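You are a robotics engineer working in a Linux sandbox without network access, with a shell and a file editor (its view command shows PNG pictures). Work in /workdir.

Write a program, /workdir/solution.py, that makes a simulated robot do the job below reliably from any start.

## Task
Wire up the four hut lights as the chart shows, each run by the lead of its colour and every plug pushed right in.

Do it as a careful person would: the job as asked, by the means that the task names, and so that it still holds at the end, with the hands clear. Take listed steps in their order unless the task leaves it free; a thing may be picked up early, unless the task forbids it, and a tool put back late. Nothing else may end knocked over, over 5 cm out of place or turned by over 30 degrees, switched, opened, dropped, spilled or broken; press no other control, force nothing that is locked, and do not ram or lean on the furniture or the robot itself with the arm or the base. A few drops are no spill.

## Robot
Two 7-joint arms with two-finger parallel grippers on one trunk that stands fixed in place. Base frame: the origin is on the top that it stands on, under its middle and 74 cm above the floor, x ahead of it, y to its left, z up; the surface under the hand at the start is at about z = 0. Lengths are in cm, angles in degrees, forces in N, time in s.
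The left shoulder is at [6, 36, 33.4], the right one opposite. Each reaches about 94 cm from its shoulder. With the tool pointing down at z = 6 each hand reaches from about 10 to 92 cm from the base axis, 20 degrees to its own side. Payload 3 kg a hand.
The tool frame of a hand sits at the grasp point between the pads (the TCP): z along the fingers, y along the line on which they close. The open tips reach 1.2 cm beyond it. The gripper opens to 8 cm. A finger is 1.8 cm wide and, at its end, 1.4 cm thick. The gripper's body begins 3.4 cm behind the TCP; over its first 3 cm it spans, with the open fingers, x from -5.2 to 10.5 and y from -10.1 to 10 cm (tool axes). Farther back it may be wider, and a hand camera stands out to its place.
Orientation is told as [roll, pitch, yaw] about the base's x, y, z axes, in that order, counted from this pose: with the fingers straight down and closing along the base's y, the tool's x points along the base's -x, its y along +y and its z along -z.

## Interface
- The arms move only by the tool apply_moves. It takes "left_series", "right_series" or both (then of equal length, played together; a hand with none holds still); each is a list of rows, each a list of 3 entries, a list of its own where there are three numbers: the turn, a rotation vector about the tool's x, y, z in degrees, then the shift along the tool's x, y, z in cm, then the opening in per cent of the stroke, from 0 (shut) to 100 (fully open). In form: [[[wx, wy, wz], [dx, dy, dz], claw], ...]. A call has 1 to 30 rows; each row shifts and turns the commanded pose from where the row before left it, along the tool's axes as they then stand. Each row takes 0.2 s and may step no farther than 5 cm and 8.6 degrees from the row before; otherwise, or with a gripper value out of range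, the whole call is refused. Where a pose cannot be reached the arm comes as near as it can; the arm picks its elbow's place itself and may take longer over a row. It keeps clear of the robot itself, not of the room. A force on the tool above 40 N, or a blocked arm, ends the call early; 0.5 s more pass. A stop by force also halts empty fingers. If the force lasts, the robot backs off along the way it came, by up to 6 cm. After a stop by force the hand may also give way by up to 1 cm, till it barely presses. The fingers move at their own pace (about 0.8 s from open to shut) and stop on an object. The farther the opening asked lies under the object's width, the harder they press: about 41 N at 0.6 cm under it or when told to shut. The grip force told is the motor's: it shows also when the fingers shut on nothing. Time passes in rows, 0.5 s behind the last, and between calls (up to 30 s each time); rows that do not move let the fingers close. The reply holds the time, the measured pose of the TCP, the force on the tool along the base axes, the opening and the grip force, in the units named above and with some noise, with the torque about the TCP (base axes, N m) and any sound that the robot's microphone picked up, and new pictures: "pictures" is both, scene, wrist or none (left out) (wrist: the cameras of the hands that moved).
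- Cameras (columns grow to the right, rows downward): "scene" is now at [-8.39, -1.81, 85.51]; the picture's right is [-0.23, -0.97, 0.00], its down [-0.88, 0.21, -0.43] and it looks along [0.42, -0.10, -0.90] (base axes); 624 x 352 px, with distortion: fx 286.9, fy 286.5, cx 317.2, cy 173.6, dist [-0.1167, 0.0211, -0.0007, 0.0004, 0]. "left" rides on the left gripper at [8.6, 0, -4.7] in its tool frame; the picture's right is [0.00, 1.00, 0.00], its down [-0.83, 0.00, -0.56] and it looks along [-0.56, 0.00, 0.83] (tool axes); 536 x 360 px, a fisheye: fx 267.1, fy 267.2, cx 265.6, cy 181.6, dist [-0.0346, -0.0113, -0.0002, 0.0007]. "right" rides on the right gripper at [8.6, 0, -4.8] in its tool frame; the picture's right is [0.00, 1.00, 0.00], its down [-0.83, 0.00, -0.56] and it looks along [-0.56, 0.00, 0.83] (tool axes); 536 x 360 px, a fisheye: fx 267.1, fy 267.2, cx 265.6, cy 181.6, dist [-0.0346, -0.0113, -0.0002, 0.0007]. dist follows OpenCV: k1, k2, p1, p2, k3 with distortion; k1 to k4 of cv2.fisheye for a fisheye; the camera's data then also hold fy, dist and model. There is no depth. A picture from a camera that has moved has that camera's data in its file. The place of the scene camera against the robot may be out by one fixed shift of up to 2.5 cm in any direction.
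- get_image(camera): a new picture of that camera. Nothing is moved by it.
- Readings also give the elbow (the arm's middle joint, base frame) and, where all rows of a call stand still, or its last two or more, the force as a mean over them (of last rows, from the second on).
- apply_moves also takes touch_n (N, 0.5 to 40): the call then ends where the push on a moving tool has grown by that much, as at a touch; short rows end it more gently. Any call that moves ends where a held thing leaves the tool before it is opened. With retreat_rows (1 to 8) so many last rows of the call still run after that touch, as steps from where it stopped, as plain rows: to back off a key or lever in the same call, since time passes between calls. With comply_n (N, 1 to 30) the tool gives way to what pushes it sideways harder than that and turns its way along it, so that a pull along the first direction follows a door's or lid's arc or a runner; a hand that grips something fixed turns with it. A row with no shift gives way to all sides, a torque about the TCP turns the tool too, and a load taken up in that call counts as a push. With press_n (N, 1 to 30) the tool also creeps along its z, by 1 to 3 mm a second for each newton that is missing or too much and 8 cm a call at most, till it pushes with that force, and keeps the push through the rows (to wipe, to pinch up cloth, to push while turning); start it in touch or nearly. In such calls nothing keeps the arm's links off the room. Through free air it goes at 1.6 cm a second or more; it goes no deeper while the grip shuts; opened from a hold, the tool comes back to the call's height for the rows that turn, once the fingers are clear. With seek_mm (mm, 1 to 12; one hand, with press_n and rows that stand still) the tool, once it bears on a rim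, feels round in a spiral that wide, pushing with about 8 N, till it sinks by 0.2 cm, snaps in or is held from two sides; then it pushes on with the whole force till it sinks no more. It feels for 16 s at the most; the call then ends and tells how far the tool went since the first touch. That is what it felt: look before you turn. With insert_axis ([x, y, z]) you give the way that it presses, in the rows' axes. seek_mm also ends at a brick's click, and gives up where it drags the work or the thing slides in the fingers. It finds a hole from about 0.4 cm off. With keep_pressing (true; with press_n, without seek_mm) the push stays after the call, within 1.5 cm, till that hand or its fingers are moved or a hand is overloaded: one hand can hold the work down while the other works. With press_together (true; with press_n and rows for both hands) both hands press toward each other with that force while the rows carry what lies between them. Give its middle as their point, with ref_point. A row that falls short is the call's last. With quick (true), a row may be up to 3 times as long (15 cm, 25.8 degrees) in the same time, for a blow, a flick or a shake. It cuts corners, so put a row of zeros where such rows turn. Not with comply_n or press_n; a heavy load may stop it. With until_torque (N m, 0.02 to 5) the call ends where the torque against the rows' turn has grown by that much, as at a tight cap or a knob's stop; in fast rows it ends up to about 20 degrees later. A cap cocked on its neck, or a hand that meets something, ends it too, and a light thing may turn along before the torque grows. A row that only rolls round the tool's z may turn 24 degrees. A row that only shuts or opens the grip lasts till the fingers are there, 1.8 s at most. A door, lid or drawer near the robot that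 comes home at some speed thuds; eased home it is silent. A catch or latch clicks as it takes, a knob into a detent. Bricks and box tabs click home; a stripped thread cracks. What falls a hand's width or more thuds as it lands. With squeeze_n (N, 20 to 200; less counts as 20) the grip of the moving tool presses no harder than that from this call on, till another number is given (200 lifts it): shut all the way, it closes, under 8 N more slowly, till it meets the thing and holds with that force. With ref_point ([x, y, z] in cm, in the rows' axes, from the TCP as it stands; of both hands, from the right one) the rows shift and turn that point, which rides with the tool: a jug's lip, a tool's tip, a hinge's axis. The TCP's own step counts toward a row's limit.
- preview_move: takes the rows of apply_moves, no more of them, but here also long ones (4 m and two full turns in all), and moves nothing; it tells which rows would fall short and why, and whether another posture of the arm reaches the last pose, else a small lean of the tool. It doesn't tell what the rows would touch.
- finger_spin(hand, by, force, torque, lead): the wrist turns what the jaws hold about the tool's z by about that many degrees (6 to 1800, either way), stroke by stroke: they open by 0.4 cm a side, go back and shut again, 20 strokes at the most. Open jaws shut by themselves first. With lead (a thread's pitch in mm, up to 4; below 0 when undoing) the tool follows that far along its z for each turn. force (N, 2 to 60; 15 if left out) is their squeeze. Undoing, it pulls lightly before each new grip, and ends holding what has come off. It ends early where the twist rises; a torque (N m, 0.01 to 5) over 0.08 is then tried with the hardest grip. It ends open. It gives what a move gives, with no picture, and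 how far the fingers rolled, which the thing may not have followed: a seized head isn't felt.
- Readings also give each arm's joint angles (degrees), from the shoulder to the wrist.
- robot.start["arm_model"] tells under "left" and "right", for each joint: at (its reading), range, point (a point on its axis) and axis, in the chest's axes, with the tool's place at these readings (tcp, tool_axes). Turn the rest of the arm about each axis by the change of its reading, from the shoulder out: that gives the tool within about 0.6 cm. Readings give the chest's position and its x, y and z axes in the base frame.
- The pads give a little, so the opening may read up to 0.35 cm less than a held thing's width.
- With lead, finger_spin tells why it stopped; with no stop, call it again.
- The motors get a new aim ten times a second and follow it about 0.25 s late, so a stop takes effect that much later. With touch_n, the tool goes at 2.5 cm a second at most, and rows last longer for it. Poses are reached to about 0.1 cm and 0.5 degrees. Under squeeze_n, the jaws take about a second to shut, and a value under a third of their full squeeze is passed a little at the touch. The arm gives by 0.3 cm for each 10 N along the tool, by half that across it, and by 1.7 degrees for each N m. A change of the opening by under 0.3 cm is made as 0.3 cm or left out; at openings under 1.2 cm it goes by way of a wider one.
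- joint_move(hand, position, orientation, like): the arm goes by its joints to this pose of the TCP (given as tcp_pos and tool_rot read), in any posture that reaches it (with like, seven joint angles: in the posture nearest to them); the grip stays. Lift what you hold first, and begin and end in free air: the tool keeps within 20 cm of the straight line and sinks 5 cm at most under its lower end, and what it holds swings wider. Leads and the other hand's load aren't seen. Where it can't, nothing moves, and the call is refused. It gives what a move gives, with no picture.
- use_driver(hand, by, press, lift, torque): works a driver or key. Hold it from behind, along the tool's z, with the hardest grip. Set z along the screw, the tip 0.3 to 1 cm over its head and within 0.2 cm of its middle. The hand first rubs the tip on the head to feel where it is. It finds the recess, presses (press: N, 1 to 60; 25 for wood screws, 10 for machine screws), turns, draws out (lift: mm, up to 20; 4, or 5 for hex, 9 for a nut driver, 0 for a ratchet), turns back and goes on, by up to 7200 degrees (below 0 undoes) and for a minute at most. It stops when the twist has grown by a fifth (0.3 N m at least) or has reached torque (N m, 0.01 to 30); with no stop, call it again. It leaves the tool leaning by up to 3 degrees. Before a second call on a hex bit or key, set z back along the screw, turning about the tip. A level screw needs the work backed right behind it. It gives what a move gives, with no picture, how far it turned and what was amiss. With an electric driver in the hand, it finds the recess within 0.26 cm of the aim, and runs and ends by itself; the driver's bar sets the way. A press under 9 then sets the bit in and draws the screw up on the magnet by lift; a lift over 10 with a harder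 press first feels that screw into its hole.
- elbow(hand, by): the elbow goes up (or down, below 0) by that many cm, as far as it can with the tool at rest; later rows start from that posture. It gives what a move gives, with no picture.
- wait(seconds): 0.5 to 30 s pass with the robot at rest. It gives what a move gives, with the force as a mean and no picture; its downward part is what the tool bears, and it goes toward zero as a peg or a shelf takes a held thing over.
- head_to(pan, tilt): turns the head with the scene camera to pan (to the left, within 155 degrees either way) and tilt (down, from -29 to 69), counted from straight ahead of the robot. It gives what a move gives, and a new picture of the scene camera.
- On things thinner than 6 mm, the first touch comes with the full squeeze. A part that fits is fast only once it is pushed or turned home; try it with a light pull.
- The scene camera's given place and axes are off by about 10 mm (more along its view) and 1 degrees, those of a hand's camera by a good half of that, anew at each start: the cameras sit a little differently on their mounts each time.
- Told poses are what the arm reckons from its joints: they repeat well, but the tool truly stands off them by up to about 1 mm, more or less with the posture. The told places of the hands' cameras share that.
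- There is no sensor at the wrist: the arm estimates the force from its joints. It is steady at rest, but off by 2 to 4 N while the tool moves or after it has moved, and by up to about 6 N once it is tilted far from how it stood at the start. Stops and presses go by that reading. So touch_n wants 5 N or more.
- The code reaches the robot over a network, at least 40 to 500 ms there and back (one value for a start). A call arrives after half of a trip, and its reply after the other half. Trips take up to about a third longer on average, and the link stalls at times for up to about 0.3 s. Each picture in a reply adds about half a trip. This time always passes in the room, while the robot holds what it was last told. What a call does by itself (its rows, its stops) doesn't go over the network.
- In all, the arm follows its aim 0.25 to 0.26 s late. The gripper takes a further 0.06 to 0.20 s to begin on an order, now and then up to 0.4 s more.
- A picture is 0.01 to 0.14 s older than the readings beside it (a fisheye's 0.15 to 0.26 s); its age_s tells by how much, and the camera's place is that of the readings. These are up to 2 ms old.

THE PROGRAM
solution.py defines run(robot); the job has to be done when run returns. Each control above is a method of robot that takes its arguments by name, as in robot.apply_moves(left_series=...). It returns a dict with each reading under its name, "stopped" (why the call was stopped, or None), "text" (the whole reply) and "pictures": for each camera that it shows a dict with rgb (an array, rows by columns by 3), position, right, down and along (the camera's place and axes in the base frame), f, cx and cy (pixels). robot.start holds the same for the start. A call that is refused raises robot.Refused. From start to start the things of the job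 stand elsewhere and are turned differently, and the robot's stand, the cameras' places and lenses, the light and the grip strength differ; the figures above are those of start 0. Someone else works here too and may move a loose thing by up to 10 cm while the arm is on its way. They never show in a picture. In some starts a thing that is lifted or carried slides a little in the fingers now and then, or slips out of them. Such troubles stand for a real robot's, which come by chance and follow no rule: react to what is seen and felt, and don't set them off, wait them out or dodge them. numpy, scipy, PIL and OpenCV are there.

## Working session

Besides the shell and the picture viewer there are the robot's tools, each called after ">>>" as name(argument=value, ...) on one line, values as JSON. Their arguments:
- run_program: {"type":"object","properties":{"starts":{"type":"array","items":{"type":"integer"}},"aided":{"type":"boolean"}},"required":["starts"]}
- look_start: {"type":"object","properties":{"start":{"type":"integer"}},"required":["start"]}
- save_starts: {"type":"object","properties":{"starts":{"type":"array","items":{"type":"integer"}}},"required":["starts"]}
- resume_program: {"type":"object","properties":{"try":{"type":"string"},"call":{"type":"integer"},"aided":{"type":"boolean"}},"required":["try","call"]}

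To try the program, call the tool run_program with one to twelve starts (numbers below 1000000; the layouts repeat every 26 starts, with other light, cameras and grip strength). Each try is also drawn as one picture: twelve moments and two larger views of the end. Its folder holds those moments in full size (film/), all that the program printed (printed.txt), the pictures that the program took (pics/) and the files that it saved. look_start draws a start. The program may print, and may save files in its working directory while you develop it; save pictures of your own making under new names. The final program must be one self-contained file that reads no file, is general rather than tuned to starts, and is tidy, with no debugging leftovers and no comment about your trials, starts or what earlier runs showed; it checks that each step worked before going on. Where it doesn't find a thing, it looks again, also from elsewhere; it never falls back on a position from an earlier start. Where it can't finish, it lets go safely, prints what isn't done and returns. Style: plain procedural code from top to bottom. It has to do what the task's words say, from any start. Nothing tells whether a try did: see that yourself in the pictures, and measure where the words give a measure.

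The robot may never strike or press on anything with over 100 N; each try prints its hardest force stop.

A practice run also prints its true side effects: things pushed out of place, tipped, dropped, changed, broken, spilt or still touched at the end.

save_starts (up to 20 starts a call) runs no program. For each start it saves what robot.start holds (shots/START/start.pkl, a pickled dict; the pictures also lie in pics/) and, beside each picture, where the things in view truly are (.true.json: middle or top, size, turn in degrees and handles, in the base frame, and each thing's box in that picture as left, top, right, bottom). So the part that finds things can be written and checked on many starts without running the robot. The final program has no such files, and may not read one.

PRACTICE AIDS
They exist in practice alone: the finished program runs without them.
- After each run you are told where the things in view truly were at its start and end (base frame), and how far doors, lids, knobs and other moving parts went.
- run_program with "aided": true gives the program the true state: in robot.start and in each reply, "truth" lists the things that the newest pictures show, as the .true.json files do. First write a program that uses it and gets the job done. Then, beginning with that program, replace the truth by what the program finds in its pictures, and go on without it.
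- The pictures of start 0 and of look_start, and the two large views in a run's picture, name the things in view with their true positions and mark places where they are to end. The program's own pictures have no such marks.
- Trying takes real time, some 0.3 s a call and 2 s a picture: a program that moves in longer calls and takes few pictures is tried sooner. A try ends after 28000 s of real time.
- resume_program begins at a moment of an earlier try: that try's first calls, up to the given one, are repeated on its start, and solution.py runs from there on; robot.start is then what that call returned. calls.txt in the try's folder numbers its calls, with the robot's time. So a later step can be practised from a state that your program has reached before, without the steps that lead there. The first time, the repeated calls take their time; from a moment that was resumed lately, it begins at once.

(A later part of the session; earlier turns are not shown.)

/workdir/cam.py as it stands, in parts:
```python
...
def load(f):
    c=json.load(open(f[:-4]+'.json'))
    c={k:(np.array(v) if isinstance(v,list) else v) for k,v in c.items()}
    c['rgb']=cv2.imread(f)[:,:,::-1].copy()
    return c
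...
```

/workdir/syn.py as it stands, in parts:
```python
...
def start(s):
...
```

```bash
cd /workdir; cat src/p6*.py
```

```text
# ---------------------------------------------------------------- choosing what to do

# Grips, each as the hand's turn off the lead's direction and the opening that this takes.
PLUG_GRIPS = (0, 2.4), (20, 3.3), (-20, 3.3), (40, 4.6), (-40, 4.6)
TOWING_GRIPS = PLUG_GRIPS + ((90, 5.8),)
CORD_GRIPS = (0, 1.6), (30, 2.6), (-30, 2.6), (50, 3.8), (-50, 3.8)
GRIP_GAP, HOVER, PUSH = 2.4, 5.0, 29

# For each tilt of the hand that puts a plug in, how far behind the barrel's middle the TCP lies.
GRIP_BEHIND = {12: 0.45, 30: 0.72}


# The leads are wired from right to left. All but the first wait left of the row, side by side in lanes and with
# their near plugs in a staircase: these are the lanes, and how far along the row their far plugs lie.
ORDER = sorted(WIRING, key=lambda colour: max(SOCKETS[name] for name in WIRING[colour]))
LANES, DEPTHS = (-17.0, -6.0, 1.0, 8.0), (97, 103, 109, 115)


def free_sockets(colour):
    return [name for name in WIRING[colour] if name not in world["seated"]]


def cord_anchor(name):
    """Where the cord leaves a plug that sits in this socket."""
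    return at_socket(name, BARREL_HALF - BOOT_END)


def tried(*tags, near=None):
    """How often a step with these tags has fallen short of seating a plug; only near these points, if any are given."""
    return sum((near is None or np.linalg.norm((near - place)[..., :2], axis=-1) < 2.5) * 1
               for done, place in world["tried"] if set(tags) <= done)


def unease(table, colour, points):
    """How awkward a plug would be to pick up at these points: by the row or the robot, far out, or among other leads."""
    behind, along = row_coordinates(points)
    apart = np.linalg.norm(points[..., None, :2] - [SHOULDER["left"][:2], SHOULDER["right"][:2], (0, 0)], axis=-1)
    return (np.maximum(behind + 10.5, 0) / 2 * (along < 43) + np.maximum([24, 24, 19] - apart, 0).sum(-1) / 5
            + np.maximum(-22 - along, 0) / 15 + np.maximum(along - 54, 0) / 6
            + 5 * on_map(table, table["crowding"][colour], points, 0) + 0.7 * tried(colour, near=points))


def obstacles(table, but=None):
    """The plugs, seated and loose, as boxes."""
    seated = [block(at_socket(name, 2.3) - 1.3 * UP, world["row"][1], [4.6, 1.3, 4.0]) for name in world["seated"]]
    return seated + [plug_block(plug) for plug in table["plugs"] if plug is not but]


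def tcp_height(tips, tilt):
    return tips + 1.2 * np.cos(np.radians(tilt)) + 0.9 * abs(np.sin(np.radians(tilt)))


def grip_poses(grip):
    """The tool's poses above a grip and at it; None where the hand has no room."""
    axes = tool_axes(grip["yaw"], grip["tilt"])
    position = grip["point"] + axes[:, 2] * (tcp_height(grip["tips"], grip["tilt"]) - grip["point"][2]) / axes[2, 2]
    poses = [(position - HOVER * axes[:, 2], axes), (position, axes)]
    return poses if all(hand_room(*pose, grip["gap"], grip["things"]) > 0.3 for pose in poses[::-1]) else None


def socket_poses(name, axes, held):
    """Tool poses above and before a socket, right before it and in it, for a plug whose middle is at held."""
    home, back = at_socket(name, BARREL_HALF) - axes @ held, -heading(world["row"][1])
    return [(home + 2.6 * back + 2.5 * UP, axes), (home + 1.5 * back, axes), (home, axes)]


def in_hand(tilt, along=0.0):
    """A point on a held plug's axis, in the tool's frame."""
    return tool_axes(0, tilt).T @ [GRIP_BEHIND[tilt] + along, 0, -0.9]


def socket_postures(hand, name, tilt):
    """Postures from which a plug held at this tilt goes into a socket, and their costs."""
    if (hand, name, tilt) not in world["socket postures"]:
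        goals, costs = [np.zeros((0, 7))], [np.zeros(0)]
        for roll in (0, -8, 8, -16, 16, -24):
            poses = socket_poses(name, tool_axes(world["row"][1], tilt, roll), in_hand(tilt))
            if hand_room(*poses[-1], GRIP_GAP) > -0.2:
                postures, cost = good_postures(hand, poses, GRIP_GAP)
                goals.append(postures)
                costs.append(cost + abs(roll) / 40)
        world["socket postures"][hand, name, tilt] = np.vstack(goals), np.concatenate(costs)
    return world["socket postures"][hand, name, tilt]


def leash_of(colour, held_end, used=0.0, track=()):
    """Where the lead is fast, how much cord is free from there, where that cord ends in the tool's frame, and its track."""
    for name in seated_ends(colour):
        return cord_anchor(name), CORD_LENGTH - 2.5 - used, held_end, ()
    return np.zeros(3), 1000.0, held_end, track


def track_in(point, name):
    """Two points to pass on a long pull to a socket, which lay the cord well before the row."""
    start, end = row_coordinates(point)[1], max(SOCKETS[name] + 6, -12)
    return [on_row(-12, min(start - 15, 28)), on_row(-14, end)] if start > end + 20 else ()


def track_out(point, berth):
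    """Two points to pass on the pull to a berth: between the row's end and the left arm's foot, then into the lane."""
    (behind, along), lane = row_coordinates(point), row_coordinates(berth)[0]
    along = max(along + 4, ROW_END)
    return [on_row(np.clip(behind + lane / 3, -10.5, -7.5), along), on_row(max(lane - 3, -11), along + 20)]


def plugging_cost(table, plug, name):
    """What putting this plug into this socket does to the lead's other end, or to the plugs that its loop will cover."""
    colour, alongs = plug["colour"], [SOCKETS[end] for end in WIRING[plug["colour"]]]
    others = [other for other in table["plugs"] if other is not plug]
    if seated_ends(colour):
        return 0.25 * sum(min(alongs) - 3 < row_coordinates(other["middle"])[1] < max(alongs) + 3 for other in others)
    twisted = (SOCKETS[name] > np.mean(alongs)) != (plug["yaw"] > world["row"][1])
    for mate in (other for other in others if other["colour"] == colour):
        cord = (mate["middle"] - cord_anchor(name)) * [1, 1, 0]
        slack = CORD_LENGTH - np.linalg.norm(cord)
        moved = mate["middle"] + unit(cord) * min(slack, 0.4 * slack)
        worse = unease(table, colour, moved) - unease(table, colour, mate["middle"])
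        return 4.0 * twisted + max(slack, 0) / 20 + max(-slack, 0) / 50 + 0.6 * worse
    return 4.0 * twisted + 0.5


def plugging_ideas(table, plug):
    """Ways to pick a plug up as it lies and put it in; the tips stay above any other cord that lies beside it."""
    colour, things = plug["colour"], obstacles(table, plug)
    costs = {name: plugging_cost(table, plug, name) for name in free_sockets(colour)}
    for (turn, gap), tilt in itertools.product(PLUG_GRIPS, GRIP_BEHIND):
        yaw, reach = plug["yaw"] + turn, gap / 2 + 1.7
        beside = foreign(marks_on(table, patch(plug["middle"], yaw, (-1.8, 1.0), (-reach, reach))), colour).sum() > 3
        tips = 0.33 if beside else 0.12
        back = GRIP_BEHIND[tilt] - (tcp_height(tips, tilt) - PLUG_RADIUS) * np.tan(np.radians(tilt))
        grip = {"plug": plug, "part": "plug", "point": plug["middle"] - back * heading(plug["yaw"]), "back": back,
                "yaw": yaw, "tilt": tilt, "gap": gap, "tips": tips, "things": things, "widths": (1.0, 1.4)}
        for name, hand in itertools.product(costs, HANDS):
            cost = (costs[name] + abs(turn) / 80 + 0.3 * beside + 0.1 * (tilt > 12) + 12 * plug["covered"]
                    + 0.4 * tried(name, hand, tilt) + tried(colour, "plug", near=plug["middle"]))
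            yield {"cost": cost, "grip": grip, "hand": hand, "socket": name,
                   "leash": leash_of(colour, in_hand(tilt, BOOT_END), track=track_in(plug["middle"], name))}


def landings(table, plugs, point, trails):
    """The best few places to draw a point of a lead to, with their costs; trails are the lengths from it to the plugs."""
    colour = plugs[0]["colour"]
    spots = on_row(*(-np.mgrid[10:23:2, -54:28:3].reshape(2, -1, 1)), point[2])
    anchor, length, *_ = leash_of(colour, None, trails[0])
    way = np.linalg.norm(spots - point, axis=1)
    costs = way / 80 + 99 * ((way < 6) | (np.linalg.norm(spots - anchor, axis=1) > length - 2))
    others = np.array([other["middle"] for other in table["plugs"] if other["colour"] != colour]).reshape(-1, 3)
    costs += 0.3 * unease(table, colour, spots)
    for plug, trail in zip(plugs, trails):
        middles = np.tile(plug["middle"], (len(spots), 1))
        for share in np.linspace(0, 1, 20):
            pull = (point + share * (spots - point) - middles) * [1, 1, 0] + 1e-6
            middles += unit(pull) * np.maximum(np.linalg.norm(pull, axis=1, keepdims=True) - trail, 0)
        pushed = np.linalg.norm(point - plug["middle"]) - np.linalg.norm(spots - middles, axis=1)
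        freed = np.minimum(np.linalg.norm(middles - plug["middle"], axis=1) / 6, 1)
        relief = unease(table, colour, plug["middle"]) if len(plugs) == 2 else -1.0
        costs += (unease(table, colour, middles) - relief + np.maximum(pushed, 0) / 8
                  - freed * min(12 * plug["covered"] + 2 * (not plug["fit"]), 3))
        apart = np.linalg.norm(np.linspace(spots, middles, 25)[:, :, None] - others, axis=-1).min(0)
        costs += np.maximum(1 - apart / (4 if trail else 8), 0).sum(1)
    best = []
    for i in np.argsort(costs):
        if len(best) < 4 and costs[i] < 9 and all(np.linalg.norm(spots[i] - spot) > 7 for _, spot in best):
            best.append((costs[i], spots[i]))
    return best


def towing_holds(table, plugs):
    """The places on a lead to draw it by: part, plug, point, the lead's direction there, lengths to the plugs, cost."""
    for plug in (plug for plug in plugs if plug["fit"]):
        trails = [(np.linalg.norm(other["middle"] - plug["middle"]) + CORD_LENGTH + 4) / 2 * (other is not plug)
                  for other in plugs]
        yield "plug", plug, plug["middle"], plug["yaw"], trails, 12 * plug["covered"]
    points, yaws, lengths = trace_cord(table, plugs[0]["colour"], [plug["middle"] for plug in plugs])
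    for point, yaw, trails in zip(points, yaws, lengths.T):
        if 4.5 < trails.min() < 36:
            yield "cord", plugs[trails.argmin()], point, yaw, np.minimum(trails, CORD_LENGTH), 0.9


def towing_ideas(table, plugs, berth=None):
    """Ways to draw a lead, by a plug or by its cord, to its berth or else to where its plugs are easier to pick up."""
    colour = plugs[0]["colour"]
    for part, plug, point, along, trails, risk in towing_holds(table, plugs):
        if berth is None:
            spots = landings(table, plugs, point, trails)
        elif plug is max(plugs, key=lambda plug: plug["middle"][1]) and min(trails) < 20:
            spots = [(min(trails) / 20, berth - min(trails) * heading(world["row"][1] + 90) + point[2] * UP)]
        else:
            continue
        things = obstacles(table, plug if part == "plug" else None)
        leash = leash_of(colour, np.zeros(3), trails[0], () if berth is None else track_out(point, berth))
        risk += 1.2 + 0.3 * tried(colour, "tow") + tried(colour, part, "tow", near=point)
        for turn, gap in TOWING_GRIPS if part == "plug" else CORD_GRIPS:
            under = marks_on(table, patch(point, along + turn, (-1.0, 1.0), (-gap / 2 - 1.6, gap / 2 + 1.6)))
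            beside = foreign(under, colour).sum() > 2
            if part == "cord" and (beside or (under == MARK[colour]).mean() > 0.2):
                continue
            for yaw, tilt in itertools.product((along + turn, along + turn + 180), (8, 30, -12)):
                grip = {"plug": plug, "part": part, "point": point, "back": 0.0, "yaw": yaw, "tilt": tilt, "gap": gap,
                        "tips": 0.33 if part == "plug" else -0.05, "things": things,
                        "widths": (0.9, 4.8) if part == "plug" else (0.05, 0.6)}
                for (cost, spot), hand in itertools.product(spots, HANDS):
                    cost += risk + abs(turn) / 100 + abs(tilt - 8) / 150 + 0.2 * beside
                    yield {"cost": cost, "grip": grip, "hand": hand, "socket": None, "spot": spot, "far": berth is not None, "leash": leash}


def endings(idea):
    """The ways in which a step may end: the poses where a tow lets go, and the arm's postures there or at the socket.

    A towing hand best turns with the cord, but any other turn will do."""
    grip = idea["grip"]
    if idea["socket"]:
        yield None, socket_postures(idea["hand"], idea["socket"], grip["tilt"])
        return
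    ends = [cord_anchor(name) - 14 * heading(world["row"][1]) for name in seated_ends(grip["plug"]["colour"])]
    ends += [grip["point"]] * idea["far"]
    swing = sum(wrap(yaw_of(idea["spot"] - end) - grip["plug"]["yaw"]) for end in ends if grip["part"] == "plug")
    swing += wrap(2 * (grip["plug"]["yaw"] - grip["yaw"])) / 2 * (grip["gap"] < 5.5 and grip["part"] == "plug")
    turns = [swing, swing / 2, 0, 50, -50]
    for turn in (turn for k, turn in enumerate(turns) if all(abs(turn - other) > 20 for other in turns[:k])):
        poses = grip_poses(dict(grip, point=idea["spot"], yaw=grip["yaw"] + turn, tips=grip["tips"] + 0.35))
        if poses:
            yield poses, good_postures(idea["hand"], poses, grip["gap"])


def with_postures(idea):
    """The idea with the postures to start from and what they cost; None if the arm can't take those at both ends."""
    grip, hand = idea["grip"], idea["hand"]
    if "poses" not in grip:
        grip["poses"] = grip_poses(grip)
    if not grip["poses"] or (idea["socket"] and not len(socket_postures(hand, idea["socket"], grip["tilt"])[1])):
        return None
    if hand not in grip:
        grip[hand] = good_postures(hand, grip["poses"], grip["gap"])
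    for _, goals in endings(idea) if len(grip[hand][1]) else ():
        if len(goals[1]):
            costs = grip[hand][1] + (cdist(grip[hand][0], goals[0]) / 400 + goals[1]).min(1)
            return dict(idea, starts=(grip[hand][0], costs), cost=idea["cost"] + costs.min() + 0.25 * (hand != world["hands"][0]))
    return None


def with_route(way):
    """The way with one posture to start from, if the arm can get there and carry the lead on from there; else None."""
    hand, grip, (postures, costs) = way["hand"], way["grip"], way["starts"]
    usable = costs < costs.min() + 1.3
    for drop, goals in endings(way):
        for _ in range(2):
            if not usable.any() or not len(goals[1]):
                break
            path = plan_carry(hand, (postures[usable], costs[usable]), goals, way["leash"])
            if path is None:
                dbg("no carry")
                break
            if plan_travel(hand, joints(hand), path[:1], np.zeros(1), grip["gap"], PARK[OTHER[hand]], 4):
                return dict(way, start=path[0], drop=drop, goals=goals)
            usable &= abs(postures - path[0]).max(1) > 40
    return None


def unseen_plug(table, colour):
    """A stand-in for a plug that no view shows: the far end of what shows of its cord."""
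    known = [plug["middle"] for plug in table["plugs"] if plug["colour"] == colour]
    known += [cord_anchor(name) for name in seated_ends(colour)] + [on_row(-15, 0)]
    points, _, (lengths,) = trace_cord(table, colour, known[:1])
    if not (lengths < 60).any():
        return []
    end = points[np.where(lengths < 60, lengths, 0).argmax()]
    return [{"colour": colour, "middle": end + PLUG_RADIUS * UP, "yaw": 0.0, "fit": 0, "covered": 0}]


def share_out_berths(table):
    """Where each waiting lead's far plug is to lie: in lanes that keep the order in which the leads lie now."""
    def depth(colour):
        behind, along = row_coordinates(table["grid"][table["marks"] == MARK[colour]])
        return np.median(np.r_[behind[along > 5], -15])

    lanes = ORDER[1:2] + sorted(ORDER[2:], key=depth)
    return {colour: on_row(LANES[lanes.index(colour)], along) for colour, along in zip(ORDER[1:], DEPTHS)}


def in_the_way(table, colour):
    """Whether a lead lies before the row, or has at least not been drawn away from it."""
    plugs = [plug for plug in table["plugs"] if plug["colour"] == colour]
    alongs = [row_coordinates(plug["middle"])[1] for plug in plugs]
    return bool(plugs) and (min(alongs) < ROW_END - 4 or (max(alongs) < 55 and all(plug["yaw"] > 0 for plug in plugs)))


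def tasks(table):
    """What there is to do, as (extra cost, colour, berth): finish a lead, clear the table, then begin the next one."""
    begun = [colour for colour in ORDER if len(seated_ends(colour)) == 1]
    loose = [colour for colour in ORDER if not seated_ends(colour)]
    astray = [colour for colour in loose[1:] if in_the_way(table, colour)]
    for colour in begun:
        yield 0.0, colour, None
    for colour in astray:
        berth = world["berths"][colour]
        yield 8.0 * bool(begun) + (LANES[-1] - row_coordinates(berth)[0]) / 20, colour, berth
    for place, colour in enumerate(loose):
        wait = min(place, 1) * (6.0 if loose[0] in ORDER[:2] else 2.0)
        yield 8.0 * bool(begun) + 9.0 * bool(astray) + wait * (colour not in astray), colour, None


def ideas_for(table, colour, berth):
    plugs = [plug for plug in table["plugs"] if plug["colour"] == colour]
    ideas = [idea for plug in plugs if berth is None for idea in plugging_ideas(table, plug)]
    if len(plugs) < len(free_sockets(colour)) and all(row_coordinates(plug["middle"])[1] < ROW_END for plug in plugs):
        plugs += unseen_plug(table, colour)
    return ideas + (list(towing_ideas(table, plugs, berth)) if plugs else [])


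def choose_step(table):
    """The cheapest next step. Ideas are worked out best first, and only as far as it takes to tell."""
    numbers, routes = itertools.count(), 0
    queue = sorted((extra - 3, next(numbers), {"task": task, "extra": extra}) for extra, *task in tasks(table))
    while queue and routes < 12:
        _, number, idea = heapq.heappop(queue)
        if "task" in idea:
            for new in ideas_for(table, *idea["task"]):
                new["cost"] += idea["extra"]
                heapq.heappush(queue, (new["cost"] + 0.8, next(numbers), new))
        elif "starts" not in idea:
            way = with_postures(idea)
            if way:
                heapq.heappush(queue, (way["cost"], number, way))
        elif len(idea["grip"][idea["hand"]][1]):
            way, routes = with_route(idea), routes + 1
            if way:
                return way
            dbg("no route for", idea["grip"]["plug"]["colour"], idea["hand"], idea["socket"], idea["grip"]["point"], round(idea["grip"]["yaw"]), idea["grip"]["tilt"])
            idea["grip"][idea["hand"]] = (), ()
    return None
```

```bash
cd /workdir; cat src/p7*.py src/dbg.py; cat mk.sh ed.py
```

```text
# ---------------------------------------------------------------- doing it

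def holds(hand, grip):
    return grip["widths"][0] < finger_gap(hand) < grip["widths"][1]


def look_again(robot, hand, grip):
    """From above a grip, check that the lead still lies there; gives how far off it the two views show the plug."""
    plug, view = grip["plug"], mark_colours(take_view(robot, hand))
    dump("hover", (view, {k: v for k, v in plug.items() if k != "view"}))
    marks = marks_in(view, patch(grip["point"], grip["yaw"], (-0.6, 0.6), (-0.5, 0.5)))
    own, doubted = (marks == MARK[plug["colour"]]).mean(), tried(plug["colour"], near=grip["point"])
    if own < 0.1 and (marks == BARE).mean() > 0.5 and not doubted:
        raise Setback("it no longer lies there")
    if grip["part"] == "plug":
        if foreign(marks, plug["colour"]).mean() > max(3 * own, 0.5):
            raise Setback("another lead lies there")
        for lift in (0.5, 0):
            middle, yaw, fit = fit_plug([plug["view"], view], plug["colour"], plug["middle"], plug["yaw"], [1, 1, lift, 30])
            if middle[2] > PLUG_RADIUS - 0.25:
                break
        dbg("hover fit", (middle - plug["middle"]).round(2), round(wrap(yaw - plug["yaw"])), round(fit, 2))
        if fit > 0.6 and np.linalg.norm(middle - plug["middle"]) < 0.8:
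            return middle - plug["middle"]
        if not doubted:
            raise Setback("it does not lie as it did")
    return np.zeros(3)


def pick_up(robot, way):
    """Grip the lead and lift it; gives the plug's middle and its axis in the tool's frame."""
    hand, grip = way["hand"], way["grip"]
    call_up(robot, hand)
    set_fingers(robot, hand, grip["gap"])
    travel(robot, hand, way["start"][None], np.zeros(1))
    off = look_again(robot, hand, grip)
    off[2] = max(off[2] - 0.15, 0) * (off[2] > 0.3)
    (above, axes), (position, _) = grip["poses"]
    glide(robot, hand, position + off - 0.7 * axes[:, 2], axes, touch_n=8)
    short = glide(robot, hand, position + off, axes, step=0.14, touch_n=6)
    if short > 0.45:
        raise Setback(f"the fingers met something on their way down {short:.2f}")
    set_fingers(robot, hand, 0)
    position, now = tool_pose(hand)
    dbg("shut", finger_gap(hand), "short %.2f" % short, position, reading(hand, "contact_force"))
    if not holds(hand, grip):
        raise Setback("the fingers did not get it")
    if glide(robot, hand, above, axes, touch_n=12) > 1.5 or not holds(hand, grip):
        raise Setback("it did not come up")
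    middle = grip["point"] + off + grip["back"] * heading(grip["yaw"])
    return now.T @ (middle - position) * [1, 0, 1], unit(now.T @ heading(grip["yaw"]) * [1, 0, 1])


def put_down(robot, hand, poses, gap):
    """From the upper of two poses, lower the lead to the other, let go and rise again."""
    glide(robot, hand, *poses[1], touch_n=8)
    set_fingers(robot, hand, gap)
    glide(robot, hand, *poses[0])


def wiggle(robot, hand, axis):
    """Press a plug that sticks half way in, leading it round in a small spiral; tells whether it snapped home."""
    side, laps = np.array([0.0, 1.0, 0.0]), np.linspace(0, 2.5, 21)[:, None]
    spiral = laps / 10 * (np.cos(2 * np.pi * laps) * side + np.sin(2 * np.pi * laps) * np.cross(axis, side))
    shifts = np.diff(np.vstack([spiral, np.zeros(3)]), axis=0)
    reply = play(robot, hand, [(np.zeros(3), shift) for shift in shifts], press_n=PUSH, insert_axis=axis.tolist())
    return "heard: snap" in reply["text"]


def push_home(robot, hand, name, held, axis):
    """Put the held plug into a socket, feeling for the hole; tells whether it snapped in."""
    inward, axes = heading(world["row"][1]), tool_pose(hand)[1]
    axes = Rotation.align_vectors([inward], [axes @ axis])[0].as_matrix() @ axes
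    above, before, home = (position for position, _ in socket_poses(name, axes, held))
    for spiral in (6, 10, 10):
        if glide(robot, hand, before, axes, step=1.2, touch_n=10) > 0.6:
            break
        reply = play(robot, hand, [STILL] * 3, press_n=PUSH, seek_mm=spiral, insert_axis=axis.tolist())
        dbg("seek", name, (tool_pose(hand)[0] - home).round(2), finger_gap(hand), reading(hand, "contact_force"), [l[-22:] for l in reply["text"].split("\n") if "heard" in l or "went" in l])
        snapped = "heard: snap" in reply["text"]
        if not snapped and "it sank" in (reply["stopped"] or ""):
            snapped = wiggle(robot, hand, axis)
            dbg("wiggle", snapped, (tool_pose(hand)[0] - home).round(2), finger_gap(hand), reading(hand, "contact_force"))
        if snapped:
            set_fingers(robot, hand, GRIP_GAP)
            glide(robot, hand, above, axes)
            return True
        glide(robot, hand, tool_pose(hand)[0] - 1.3 * inward, axes)
    glide(robot, hand, above, axes)
    return False


def do_step(robot, way):
    hand, grip = way["hand"], way["grip"]
    held, axis = pick_up(robot, way)
    travel(robot, hand, *way["goals"], way["leash"])
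    if not holds(hand, grip):
        raise Setback("it slipped out on the way")
    if not way["socket"]:
        put_down(robot, hand, way["drop"], grip["gap"])
    elif push_home(robot, hand, way["socket"], held, axis):
        world["seated"].add(way["socket"])
    else:
        raise Setback("it did not go in")


def let_go(robot, way):
    """After a setback: put back what the hand holds, and leave it open and above the table."""
    hand, grip = way["hand"], way["grip"]
    if world["opening"][hand] == 0 and holds(hand, grip) and tool_pose(hand)[0][2] > 3.5:
        try:
            travel(robot, hand, way["start"][None], np.zeros(1), (*way["leash"][:3], ()))
            above, (position, axes) = grip["poses"]
            put_down(robot, hand, [above, (position + 0.35 * UP, axes)], grip["gap"])
        except Setback:
            glide(robot, hand, tool_pose(hand)[0] * [1, 1, 0] + 2.2 * UP, touch_n=7)
    set_fingers(robot, hand, grip["gap"])
    position, axes = tool_pose(hand)
    if position[2] < 5.5:
        glide(robot, hand, position - (5.8 - position[2]) / -axes[2, 2] * axes[:, 2])


def look_down(robot, places):
    """Views from above these places, the nearest first, by the working hand as far as it gets there."""
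    views = []
    while places:
        here = tool_pose(world["hands"][0])[0]
        place = places.pop(int(np.argmin([np.linalg.norm(place - here) for place in places])))
        for hand in world["hands"]:
            try:
                call_up(robot, hand)
                views.append(mark_colours(look_at(robot, hand, place, 0, 6, 27, leeway=2)))
                break
            except Setback as why:
                dbg("look", hand, why)
    return views


def survey(robot, turn):
    """Views of the whole table; the places to look from differ from turn to turn."""
    shift = (0, 3, -3)[turn % 3]
    return look_down(robot, [on_row(-9.7 - shift / 3, along + shift) for along in (53, 27, 1, -25)])


def looks_seated(views, colour, name):
    """Whether the views show a plug in this socket, and no farther out than one that is pushed right in."""
    socket, yaw = at_socket(name), world["row"][1]
    for view in views:
        marks = marks_in(view, patch(socket, yaw, (-3.3, -2.1), (-0.25, 0.25)))
        if np.linalg.norm(view["place"] - socket) < 40 and (marks == BARE).mean() > 0.55:
            return False
    middle, _, fit = fit_plug([best_view(views, at_socket(name, 2.8))], colour, at_socket(name, BARREL_HALF), yaw, [1, 0.3, 0, 0])
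    return fit < 0.5 or row_coordinates(middle)[0] > -BARREL_HALF - 0.35


def press_again(robot, name):
    """Feel for the plug in a socket, and press it right in; tells whether it is there."""
    tilt, hand = min(itertools.product(GRIP_BEHIND, world["hands"]),
                     key=lambda pair: socket_postures(pair[1], name, pair[0])[1].min(initial=99))
    call_up(robot, hand)
    set_fingers(robot, hand, GRIP_GAP)
    travel(robot, hand, *socket_postures(hand, name, tilt))
    axes, inward = tool_pose(hand)[1], heading(world["row"][1])
    above, _, home = (position for position, _ in socket_poses(name, axes, in_hand(tilt)))
    glide(robot, hand, home - 0.5 * inward + 2.5 * UP, axes, touch_n=8)
    glide(robot, hand, home - 0.5 * inward, axes, step=0.5, touch_n=8)
    set_fingers(robot, hand, 0)
    there = finger_gap(hand) > 1.0
    dbg("press again", name, hand, tilt, finger_gap(hand), (tool_pose(hand)[0] - home).round(2), reading(hand, "contact_force"))
    if there:
        reply = play(robot, hand, [STILL] * 10, press_n=PUSH, insert_axis=(axes.T @ inward).tolist())
        dbg("pressed", (tool_pose(hand)[0] - home).round(2), reading(hand, "contact_force"), "snap" in reply["text"])
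    set_fingers(robot, hand, GRIP_GAP)
    glide(robot, hand, above, axes)
    return there


def mind_seated(robot, views):
    """See to a plug that no longer looks pushed right in; tells whether there was one."""
    for colour in WIRING:
        for name in seated_ends(colour):
            if tried("press", name) < 2 and not looks_seated(views, colour, name):
                world["tried"].append(({"press", name}, at_socket(name)))
                if not press_again(robot, name):
                    dbg("came out", name)
                    world["seated"].remove(name)
                return True
    return False


def find_row(robot):
    """Place the row roughly by the scene camera, turning the head if it has to."""
    found = spot_row(camera_view(robot.start["pictures"]["scene"]))
    for pan, tilt in ((0, 60), (-25, 55), (20, 55), (0, 45), (-40, 65), (35, 65)):
        found = found or spot_row(camera_view(note(robot.head_to(pan=pan, tilt=tilt))["pictures"]["scene"]))
    if not found:
        raise Setback("the huts do not show")


def look_round(robot, hand, farther):
    """Views of this hand's half of the row from many sides."""
    views, side = [], 1 if hand == "left" else -1
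    call_up(robot, hand)
    for behind, along, yaw, slant in ((-11, 24, 0, 0), (0, 24, 0, 40), (0, 14, 30, 50), (0, 4, 0, 50), (0, 0, -35, 40),
                                      (-8, 0, -70, 10), (-8, 0, 60, 10)):
        try:
            views.append(look_at(robot, hand, on_row(behind, side * (along + farther), 4), side * yaw, slant, 23 + farther))
        except Setback as why:
            dbg("look", hand, why)
    return views


def get_ready(robot):
    """Take both hands out from over the chart, learn how their cameras sit, and place the row exactly."""
    for hand in HANDS:
        set_fingers(robot, hand, GRIP_GAP)
        glide(robot, hand, np.maximum(tool_pose(hand)[0], [-99, -99, 32]), step=4)
        glide(robot, hand, np.minimum(tool_pose(hand)[0], [on_row(2, 0)[0], 99, 99]), step=4)
    views = {hand: [] for hand in HANDS}
    for farther in (0, 3, -2):
        for hand in HANDS[::-1]:
            views[hand] += look_round(robot, hand, farther)
        errors = {hand: mount_error(views[hand]) for hand in HANDS}
        dump("ready", (views, {k: v for k, v in world.items() if k != "reading"}))
        if all(error is not None for error in errors.values()):
            world["mount"] = errors
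            if find_sockets([camera_view(view, errors[hand]) for hand in HANDS for view in views[hand] if view["along"][0] > 0.4]):
                return
    raise Setback("the sockets do not show well enough")


def take_step(robot, way):
    """Do a step, and remember it if it seated no plug, so that the next try is made in another way."""
    grip = way["grip"]
    try:
        do_step(robot, way)
    except Setback as why:
        dbg("SETBACK", why)
        let_go(robot, way)
    if way["socket"] not in world["seated"]:
        tags = {grip["plug"]["colour"], grip["part"], grip["tilt"], way["hand"], way["socket"] or "tow"}
        world["tried"].append((tags, grip["point"]))


def wire_up(robot):
    """Look, take the best step, and look again, till all plugs are seen to sit in their sockets."""
    idle = 0
    for turn in range(70):
        try:
            views = world["raw"] = survey(robot, turn)
            if views and mind_seated(robot, views):
                continue
        except Setback as why:
            dbg("SETBACK", why)
            continue
        table = map_table(views)
        world.setdefault("berths", share_out_berths(table))
        t0 = time.process_time()
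        way = choose_step(table)
        save_turn(turn, table, way)
        idle = 0 if way else idle + 1
        if len(world["seated"]) == len(SOCKETS) or idle > 5:
            return
        if way:
            say_way(turn, way, time.process_time() - t0)
            take_step(robot, way)


def stand_clear(robot):
    """Leave both hands open and well away from the work."""
    for hand in world["hands"]:
        try:
            set_fingers(robot, hand, max(finger_gap(hand), GRIP_GAP))
            if "row" in world:
                park(robot, hand)
        except (Setback, robot.Refused):
            glide(robot, hand, np.maximum(tool_pose(hand)[0], [-99, -99, 18]), touch_n=10)


def run(robot):
    world.clear()
    world.update({"reading": robot.start, "opening": {hand: 100.0 for hand in HANDS}, "hands": HANDS, "seated": set(),
                  "mount": {hand: np.zeros(6) for hand in HANDS}, "tried": [], "socket postures": {},
                  "refused": {hand: np.full((1, 7), 999.0) for hand in HANDS}})
    try:
        find_row(robot)
        get_ready(robot)
        wire_up(robot)
    except (Setback, robot.Refused) as why:
        print(f"Had to stop: {why}.")
    stand_clear(robot)
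    empty = [name for name in SOCKETS if name not in world["seated"]]
    print(f"Not done: no plug is in {', '.join(empty)}." if empty else "All ten plugs are pushed right in.")


# ---- debugging helpers
import pickle, time, os
np.set_printoptions(precision=2, suppress=True, linewidth=200)
NSNAP=[0]
def dbg(*a): print('%.0f'%world['reading']['t'],*a,file=open('log.txt','a') if os.path.exists('../../runs') or 1 and os.getcwd()!='/workdir' else None)
def dump(name,x):
    pickle.dump(x,open(f'd{NSNAP[0]:03d}_{name}.pkl','wb')); NSNAP[0]+=1
def snap(robot,cam,name=''):
    r=robot.get_image(camera=cam)
    return r
def st(h,tag=''):
    r=world['reading']
    print(tag,'t',r['t'],h,r[h+'_tcp_pos'],r[h+'_tool_rot'],'F',r[h+'_contact_force'],'gap',r[h+'_finger_gap'],[l[:110] for l in r['text'].split('\n') if not l.startswith(('t:','left_','right_','chest','head','left joints','right joints'))])
def slim(v): return {k:x for k,x in v.items()}
def say_way(turn,way,cpu):
    G=way["grip"];P=G["plug"]
    dbg("TURN",turn,P["colour"],P["middle"][:2].round(1),round(P["yaw"]),way["hand"],way["socket"] or "tow %s %s to %s"%(G["part"],G["point"][:2].round(1),way["spot"][:2].round(1)),"turn",round(wrap(G["yaw"]-P["yaw"])),"tilt",G["tilt"],"tips",G["tips"],"cost %.2f cpu %.1f"%(way["cost"],cpu))
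def save_turn(turn,table,way):
    pickle.dump({'views':world['raw'],'world':{k:v for k,v in world.items() if k not in('reading','socket postures','raw')},'reading':{k:v for k,v in world['reading'].items() if k!='pictures'}},open(f'turn{turn:02d}.pkl','wb'))
    cv2.imwrite(f'turn{turn:02d}.png',draw_turn(turn,table,way))
def draw_turn(turn,table,way):
    PAL=np.zeros((256,3),np.uint8);PAL[:]=(90,60,90);PAL[0]=(235,235,235);PAL[1]=(0,0,230);PAL[2]=(0,190,240);PAL[3]=(0,170,0);PAL[4]=(230,80,0);PAL[5]=(0,0,0)
    im=PAL[table['marks']][::-1,::-1].copy(); g=table['grid'][-1,-1]
    def px(p): return (int((g[1]-p[1])/CELL),int((g[0]-p[0])/CELL))
    for p in table['plugs']: cv2.arrowedLine(im,px(p['middle']),px(p['middle']+4*heading(p['yaw'])),(255,0,255),1,tipLength=.2)
    if way:
        G=way['grip']
        cv2.line(im,px(G['point']+3*heading(G['yaw']+90)),px(G['point']-3*heading(G['yaw']+90)),(255,255,0),2)
        cv2.line(im,px(G['point']),px(at_socket(way['socket']) if way['socket'] else way['spot']),(160,160,0),1)
    im=im[20:-50].copy()
    cv2.putText(im,str(turn),(4,22),0,.8,(0,255,255),2)
    return im
cat src/p[0-9]*.py src/dbg.py ${1:-ex.py} > solution.py
def sub(f,a,b,n=1):
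    f='/workdir/src/'+f if '/' not in f and f.startswith(('p','dbg')) else f
    s=open(f).read(); assert s.count(a)>=1,(f,a); open(f,'w').write(s.replace(a,b) if n==0 else s.replace(a,b,n))
def between(f,a,b,new):
    f='/workdir/src/'+f
    s=open(f).read(); i=s.index(a); j=s.index(b,i) if b else len(s); open(f,'w').write(s[:i]+new+s[j:])
```

```bash
cd /workdir; ls runs/018_start107 runs/018_start107/film runs/018_start107/pics | head -80; cat runs/018_start107/log.txt; cat runs/018_start107/printed.txt; cat runs/018_start107/pics/000_left.json; echo; for s in 107 113 114 122 123 126 128 129; do grep -h stop runs/018_start$s/log.txt; done
```

```text
runs/018_start107:
calls.txt
d000_ready.pkl
d001_chart.pkl
film
film.png
log.txt
pics
printed.txt
solution.py
turn00.pkl
turn00.png

runs/018_start107/film:
00_0s.png
01_11s.png
02_18s.png
03_31s.png
04_44s.png
05_54s.png
06_62s.png
07_73s.png
08_88s.png
09_102s.png
10_107s.png
11_116s.png

runs/018_start107/pics:
000_left.json
000_left.png
000_right.json
000_right.png
000_scene.json
000_scene.png
017_right.json
017_right.png
020_right.json
020_right.png
024_right.json
024_right.png
027_right.json
027_right.png
031_right.json
031_right.png
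034_right.json
034_right.png
038_right.json
038_right.png
049_left.json
049_left.png
053_left.json
053_left.png
057_left.json
057_left.png
060_left.json
060_left.png
064_left.json
064_left.png
068_left.json
068_left.png
072_left.json
072_left.png
076_left.json
076_left.png
079_left.json
079_left.png
083_left.json
083_left.png
087_left.json
087_left.png
091_left.json
091_left.png
094_left.json
094_left.png
4 stop left stopped in row 3 (left hand): the force on the tool passed its limit at 40 N (the readings are from after the stop); the commanded pose is now the mea
80 mount [ 0.5  -0.03 -0.16 -0.08 -0.28 -0.08] 749 0.17
80 mount [-0.71 -0.16  0.44  1.06 -0.13  0.05] 1459 0.21
80 row [ 39.44 -13.47   0.  ] 0.07 [0.36 0.5  0.5  0.5  0.5  0.5  0.5  0.5  0.25 0.13] [0.02 0.02 0.03 0.   0.02 0.01 0.02 0.05 0.03 0.02]
Not done: no plug is in red hut, yellow hut, cells, IN, 1, 2, 3, 4, green hut, blue hut.
{"position": [52.6, -3.72, 40.7], "right": [0.0, 1.0, -0.0006], "down": [0.8274, 0.0003, 0.5617], "along": [0.5617, -0.0005, -0.8274], "f": 267.1, "cx": 265.6, "cy": 181.6, "fy": 267.2, "dist": [-0.0346, -0.0113, -0.0002, 0.0007], "model": "fisheye", "age_s": 0.232}
4 stop left stopped in row 3 (left hand): the force on the tool passed its limit at 40 N (the readings are from after the stop); the commanded pose is now the mea
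```

>>> save_starts(starts=[107,113,114,122])

```text
shots/107: start.pkl, pics/000_scene.true.json, pics/000_right.true.json, pics/000_left.true.json
shots/113: start.pkl, pics/000_scene.true.json, pics/000_right.true.json, pics/000_left.true.json
shots/114: start.pkl, pics/000_scene.true.json, pics/000_right.true.json, pics/000_left.true.json
shots/122: start.pkl, pics/000_scene.true.json, pics/000_right.true.json, pics/000_left.true.json
```

View /workdir/runs/018_start107/film/00_0s.png

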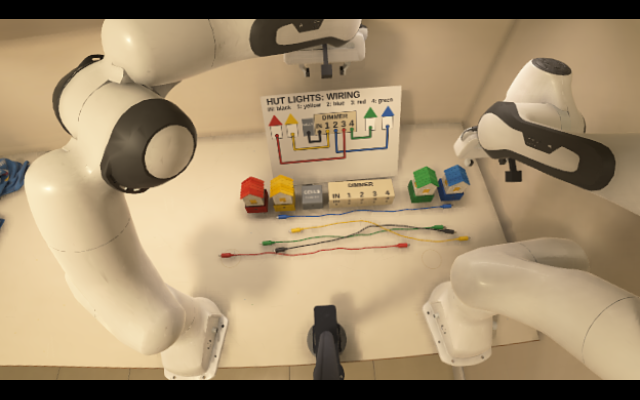

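View /workdir/runs/018_start107/film/11_116s.png

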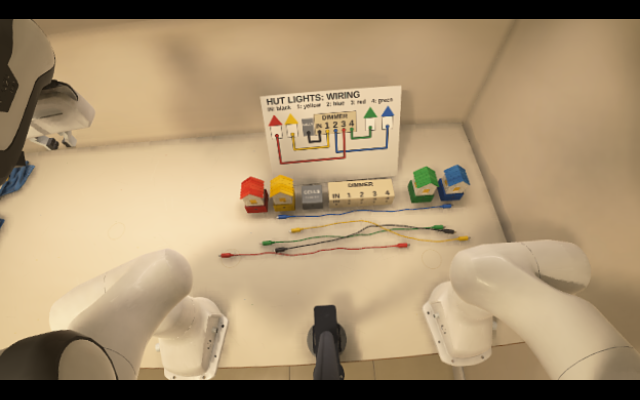

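```bash
cd /workdir; python - <<'E'
import pickle,glob,json
for s in sorted(glob.glob('shots/*'),key=lambda x:int(x.split('/')[1])):
    d=pickle.load(open(s+'/start.pkl','rb'))
    print(s,d['left_tcp_pos'],d['left_tool_rot'],d['left_joint angles'],d['left_elbow'],'|',d['right_tcp_pos'],d['right_tool_rot'])
print(json.dumps(json.load(open('shots/107/pics/000_scene.true.json')))[:6000])
E
```

```text
shots/0 [62.51, -1.17, 34.9] [0.0, 0.0, 0.0] [30.1, 22.7, 4.0, 85.1, -1.6, 72.4, 34.2] [22.8, 25.59, 59.4] | [48.08, -45.01, 33.08] [0.0, 0.0, 0.1]
shots/1 [62.21, 0.36, 30.78] [0.0, 0.0, 0.0] [29.2, 21.8, 3.8, 92.5, -1.6, 65.8, 33.4] [22.6, 26.1, 59.69] | [36.63, -42.32, 28.4] [0.0, 0.0, 0.1]
shots/2 [57.0, -0.21, 33.23] [0.0, 0.0, 0.0] [33.8, 13.5, 1.7, 100.8, -0.4, 65.7, 35.7] [18.62, 27.19, 62.19] | [41.2, -42.32, 34.93] [-0.1, 0.0, 0.1]
shots/3 [55.78, -4.51, 32.03] [0.0, 0.0, 0.0] [32.0, 17.0, 8.1, 97.8, -2.6, 65.4, 40.8] [19.79, 26.0, 61.2] | [38.9, -43.13, 29.5] [0.0, 0.0, 0.0]
shots/4 [48.47, -1.63, 32.18] [0.1, 0.1, 0.0] [33.3, 4.0, 8.4, 115.1, -0.7, 61.0, 42.0] [13.99, 29.3, 64.38] | [46.61, -45.54, 30.79] [0.0, 0.0, 0.0]
shots/5 [55.81, -4.44, 26.67] [0.0, 0.0, 0.0] [37.1, 19.5, 2.3, 102.1, -0.9, 58.4, 39.6] [20.39, 24.7, 60.39] | [38.12, -37.58, 26.57] [0.0, 0.0, 0.0]
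shots/6 [61.92, -1.62, 29.16] [0.0, 0.0, -0.1] [30.5, 24.0, 4.0, 91.5, -1.8, 64.6, 34.9] [23.29, 25.07, 58.9] | [43.83, -41.97, 34.68] [0.0, 0.0, 0.0]
shots/7 [61.06, 1.69, 33.45] [0.0, 0.0, 0.1] [28.5, 17.6, 4.0, 94.6, -1.3, 67.8, 32.8] [20.99, 27.22, 61.02] | [35.87, -36.77, 33.62] [0.0, 0.1, -0.1]
shots/8 [59.53, 3.01, 35.51] [0.0, 0.0, 0.0] [29.8, 13.3, 2.1, 97.7, -0.5, 69.0, 32.0] [19.12, 28.2, 62.31] | [41.88, -34.95, 27.3] [-0.2, 0.2, 0.0]
shots/9 [60.84, 8.06, 26.73] [0.0, 0.0, 0.0] [22.4, 15.1, 5.0, 108.4, -1.6, 56.5, 28.0] [20.7, 29.19, 61.79] | [54.35, -41.2, 30.46] [0.0, 0.0, 0.1]
shots/10 [48.53, 0.43, 35.88] [0.0, 0.0, 0.1] [32.0, 0.1, 7.9, 114.4, 0.0, 65.5, 40.0] [12.31, 30.71, 65.01] | [35.42, -43.23, 33.57] [0.1, 0.0, 0.0]
shots/11 [48.41, 2.82, 35.31] [0.0, 0.0, 0.0] [30.3, -2.4, 7.7, 118.2, 0.3, 64.2, 37.8] [11.3, 31.6, 65.3] | [48.11, -47.52, 32.62] [0.0, 0.0, 0.0]
shots/12 [55.69, -5.13, 34.55] [0.0, 0.0, -0.1] [31.2, 16.7, 9.6, 94.5, -2.9, 69.0, 41.4] [19.69, 26.09, 61.34] | [47.12, -45.12, 29.78] [0.0, 0.1, 0.0]
shots/13 [48.51, -0.43, 30.76] [0.0, 0.0, 0.0] [32.4, 3.5, 8.4, 118.0, -0.6, 58.6, 41.0] [13.8, 29.59, 64.5] | [33.43, -47.04, 27.31] [0.0, 0.0, 0.0]
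shots/14 [60.9, -3.83, 35.26] [0.0, 0.0, 0.0] [32.2, 23.0, 4.7, 84.1, -1.9, 73.0, 37.1] [22.49, 24.8, 59.3] | [29.12, -45.14, 32.91] [0.0, -0.1, 0.1]
shots/15 [52.0, 1.98, 33.46] [-0.1, 0.0, 0.1] [31.1, 4.1, 5.5, 113.1, -0.3, 62.8, 36.9] [14.52, 29.9, 64.3] | [48.86, -44.43, 33.81] [0.0, 0.0, 0.0]
shots/16 [58.49, 0.69, 36.29] [0.0, 0.0, 0.0] [32.2, 13.8, 1.9, 95.9, -0.5, 70.4, 34.3] [18.99, 27.49, 62.1] | [45.51, -46.09, 27.27] [0.0, 0.0, 0.0]
shots/17 [55.77, -5.06, 34.85] [0.0, 0.0, 0.1] [31.0, 16.7, 9.8, 94.1, -3.0, 69.4, 41.5] [19.7, 26.1, 61.3] | [33.03, -41.07, 34.3] [0.1, 0.0, 0.0]
shots/18 [58.5, -6.93, 29.17] [0.0, 0.0, 0.0] [36.5, 24.8, 3.4, 90.2, -1.6, 65.0, 40.2] [22.42, 23.32, 58.59] | [31.56, -36.85, 35.57] [0.0, 0.0, 0.0]
shots/19 [54.13, 10.73, 28.19] [0.0, 0.1, -0.1] [23.0, 2.5, 4.7, 123.3, -0.2, 54.3, 27.8] [14.5, 31.6, 64.6] | [43.07, -35.82, 32.98] [0.0, -0.1, 0.2]
shots/20 [55.81, -4.46, 29.6] [0.0, 0.0, 0.0] [34.1, 18.0, 5.6, 99.9, -1.9, 62.1, 40.4] [20.1, 25.49, 60.89] | [42.0, -45.25, 30.84] [0.0, 0.0, 0.0]
shots/21 [51.74, -6.51, 35.68] [0.0, 0.0, 0.1] [34.1, 12.6, 9.7, 98.6, -2.2, 69.0, 44.5] [17.49, 26.6, 62.49] | [46.51, -48.48, 30.24] [0.0, 0.0, 0.0]
shots/22 [59.5, -2.46, 36.44] [0.0, 0.0, 0.1] [33.3, 18.8, 2.9, 88.5, -1.0, 72.7, 36.4] [20.8, 25.82, 60.69] | [35.5, -43.26, 29.4] [0.0, 0.0, 0.2]
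shots/23 [52.97, -4.47, 30.88] [0.0, 0.0, 0.0] [37.0, 13.6, 4.1, 104.3, -1.1, 62.2, 41.4] [17.91, 26.3, 62.2] | [36.09, -47.44, 32.17] [0.0, 0.0, 0.1]
shots/24 [65.85, 0.97, 29.18] [0.0, 0.0, 0.1] [26.2, 27.9, 5.2, 85.5, -2.7, 66.7, 31.9] [25.41, 25.6, 57.5] | [36.34, -46.38, 32.83] [0.0, 0.1, 0.0]
shots/25 [56.04, 2.76, 29.08] [0.1, -0.1, 0.1] [28.3, 11.2, 5.6, 110.3, -1.4, 58.5, 34.6] [18.11, 28.59, 62.79] | [33.63, -34.97, 35.27] [0.0, 0.0, 0.0]
shots/107 [61.13, -3.73, 35.94] [-0.1, 0.1, 0.0] [33.9, 23.1, 2.3, 82.8, -0.8, 74.1, 36.3] [22.41, 24.61, 59.2] | [36.09, -42.77, 26.66] [-0.3, -0.1, 0.2]
shots/113 [52.94, -0.77, 31.53] [0.0, 0.0, 0.0] [33.0, 9.2, 5.4, 109.4, -1.0, 61.5, 38.7] [16.6, 28.21, 63.3] | [42.43, -37.85, 33.18] [-0.1, 0.0, 0.1]
shots/114 [53.93, -3.11, 32.82] [0.0, 0.0, 0.0] [31.5, 12.5, 8.4, 102.9, -2.0, 64.7, 40.5] [17.99, 27.18, 62.49] | [35.3, -43.55, 30.92] [0.0, -0.1, 0.1]
shots/122 [55.11, -0.26, 34.3] [0.0, 0.0, 0.0] [29.2, 10.4, 7.8, 103.5, -1.5, 66.1, 37.5] [17.48, 28.28, 63.02] | [36.11, -44.44, 36.79] [0.0, 0.0, 0.0]
{"time_s": 0.0, "things": [{"name": "black lead", "centre": [29.5, -13.7, 0.7], "corners": [[26.4, 10.3, 0.7], [28.7, -37.8, 0.8], [28.7, -37.8, 0.8], [26.4, 10.3, 0.7]], "top_z": 1.1, "box": [280, 200, 431, 225]}, {"name": "black plug", "centre": [26.2, 12.5, 0.7], "size": [1.4, 1.4, 4.6], "yaw": -174.0, "tilt": 90, "foot_top_z": [-0.3, 1.6], "box": [266, 222, 280, 228]}, {"name": "black plug", "centre": [28.4, -39.9, 0.7], "size": [1.4, 1.4, 4.6], "yaw": -7.0, "tilt": 87, "foot_top_z": [-0.3, 1.8], "box": [431, 205, 445, 210]}, {"name": "yellow lead", "centre": [30.5, -18.1, 0.3], "corners": [[25.6, -41.6, 0.7], [25.6, -41.6, 0.7], [32.5, 5.5, 0.7], [32.5, 5.5, 0.7]], "top_z": 0.7, "box": [296, 195, 446, 218]}, {"name": "yellow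 plug", "centre": [32.2, 7.6, 0.7], "size": [1.4, 1.4, 4.6], "yaw": 8.0, "tilt": 90, "foot_top_z": [-0.2, 1.6], "box": [281, 204, 296, 208]}, {"name": "yellow plug", "centre": [25.7, -43.7, 0.7], "size": [1.4, 1.4, 4.6], "yaw": -178.0, "tilt": 90, "foot_top_z": [-0.2, 1.6], "box": [445, 211, 459, 217]}, {"name": "blue lead", "centre": [37.3, -14.8, 0.3], "corners": [[37.2, 9.7, 0.7], [37.3, -39.3, 0.7], [37.3, -39.3, 0.7], [37.2, 9.7, 0.7]], "top_z": 0.7, "box": [282, 182, 429, 193]}, {"name": "blue plug", "centre": [37.2, 11.8, 0.7], "size": [1.4, 1.4, 4.6], "yaw": -18.0, "tilt": 90, "foot_top_z": [0.0, 1.4], "box": [269, 191, 282, 195]}, {"name": "blue plug", "centre": [37.3, -41.4, 0.7], "size": [1.4, 1.4, 4.6], "yaw": -47.0, "tilt": 90, "foot_top_z": [0.0, 1.4], "box": [429, 180, 442, 185]}, {"name": "red lead", "centre": [25.1, 2.2, 0.3], "corners": [[25.3, 26.7, 0.7], [25.0, -22.3, 0.7], [25.0, -22.3, 0.7], [25.3, 26.7, 0.7]], "top_z": 0.7, "box": [227, 220, 386, 231]}, {"name": "red plug", "centre": [25.3, 28.9, 0.7], "size": [1.4, 1.4, 4.6], "yaw": -10.0, "tilt": 90, "foot_top_z": [0.0, 1.4], "box": [213, 228, 228, 233]}, {"name": "red plug", "centre": [25.0, -24.4, 0.7], "size": [1.4, 1.4, 4.6], "yaw": -10.0, "tilt": 90, "foot_top_z": [0.0, 1.4], "box": [386, 219, 400, 224]}, {"name": "green lead", "centre": [29.7, -10.2, 0.3], "corners": [[28.6, 14.3, 0.7], [30.1, -34.7, 0.7], [30.1, -34.7, 0.7], [28.6, 14.3, 0.7]], "top_z": 0.7, "box": [268, 203, 421, 218]}, {"name": "green plug", "centre": [28.6, 16.4, 0.7], "size": [1.4, 1.4, 4.6], "yaw": 1.0, "tilt": 90, "foot_top_z": [-0.1, 1.5], "box": [254, 216, 268, 221]}, {"name": "green plug", "centre": [30.1, -36.8, 0.7], "size": [1.4, 1.4, 4.6], "yaw": 179.0, "tilt": 90, "foot_top_z": [-0.1, 1.5], "box": [421, 201,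 434, 205]}, {"name": "wiring chart", "centre": [59.1, -5.9, 13.3], "size": [42.0, 19.3, 26.5], "yaw": -88.0, "tilt": 0, "foot_top_z": [0.0, 26.5], "box": [252, 64, 392, 162]}]}
```

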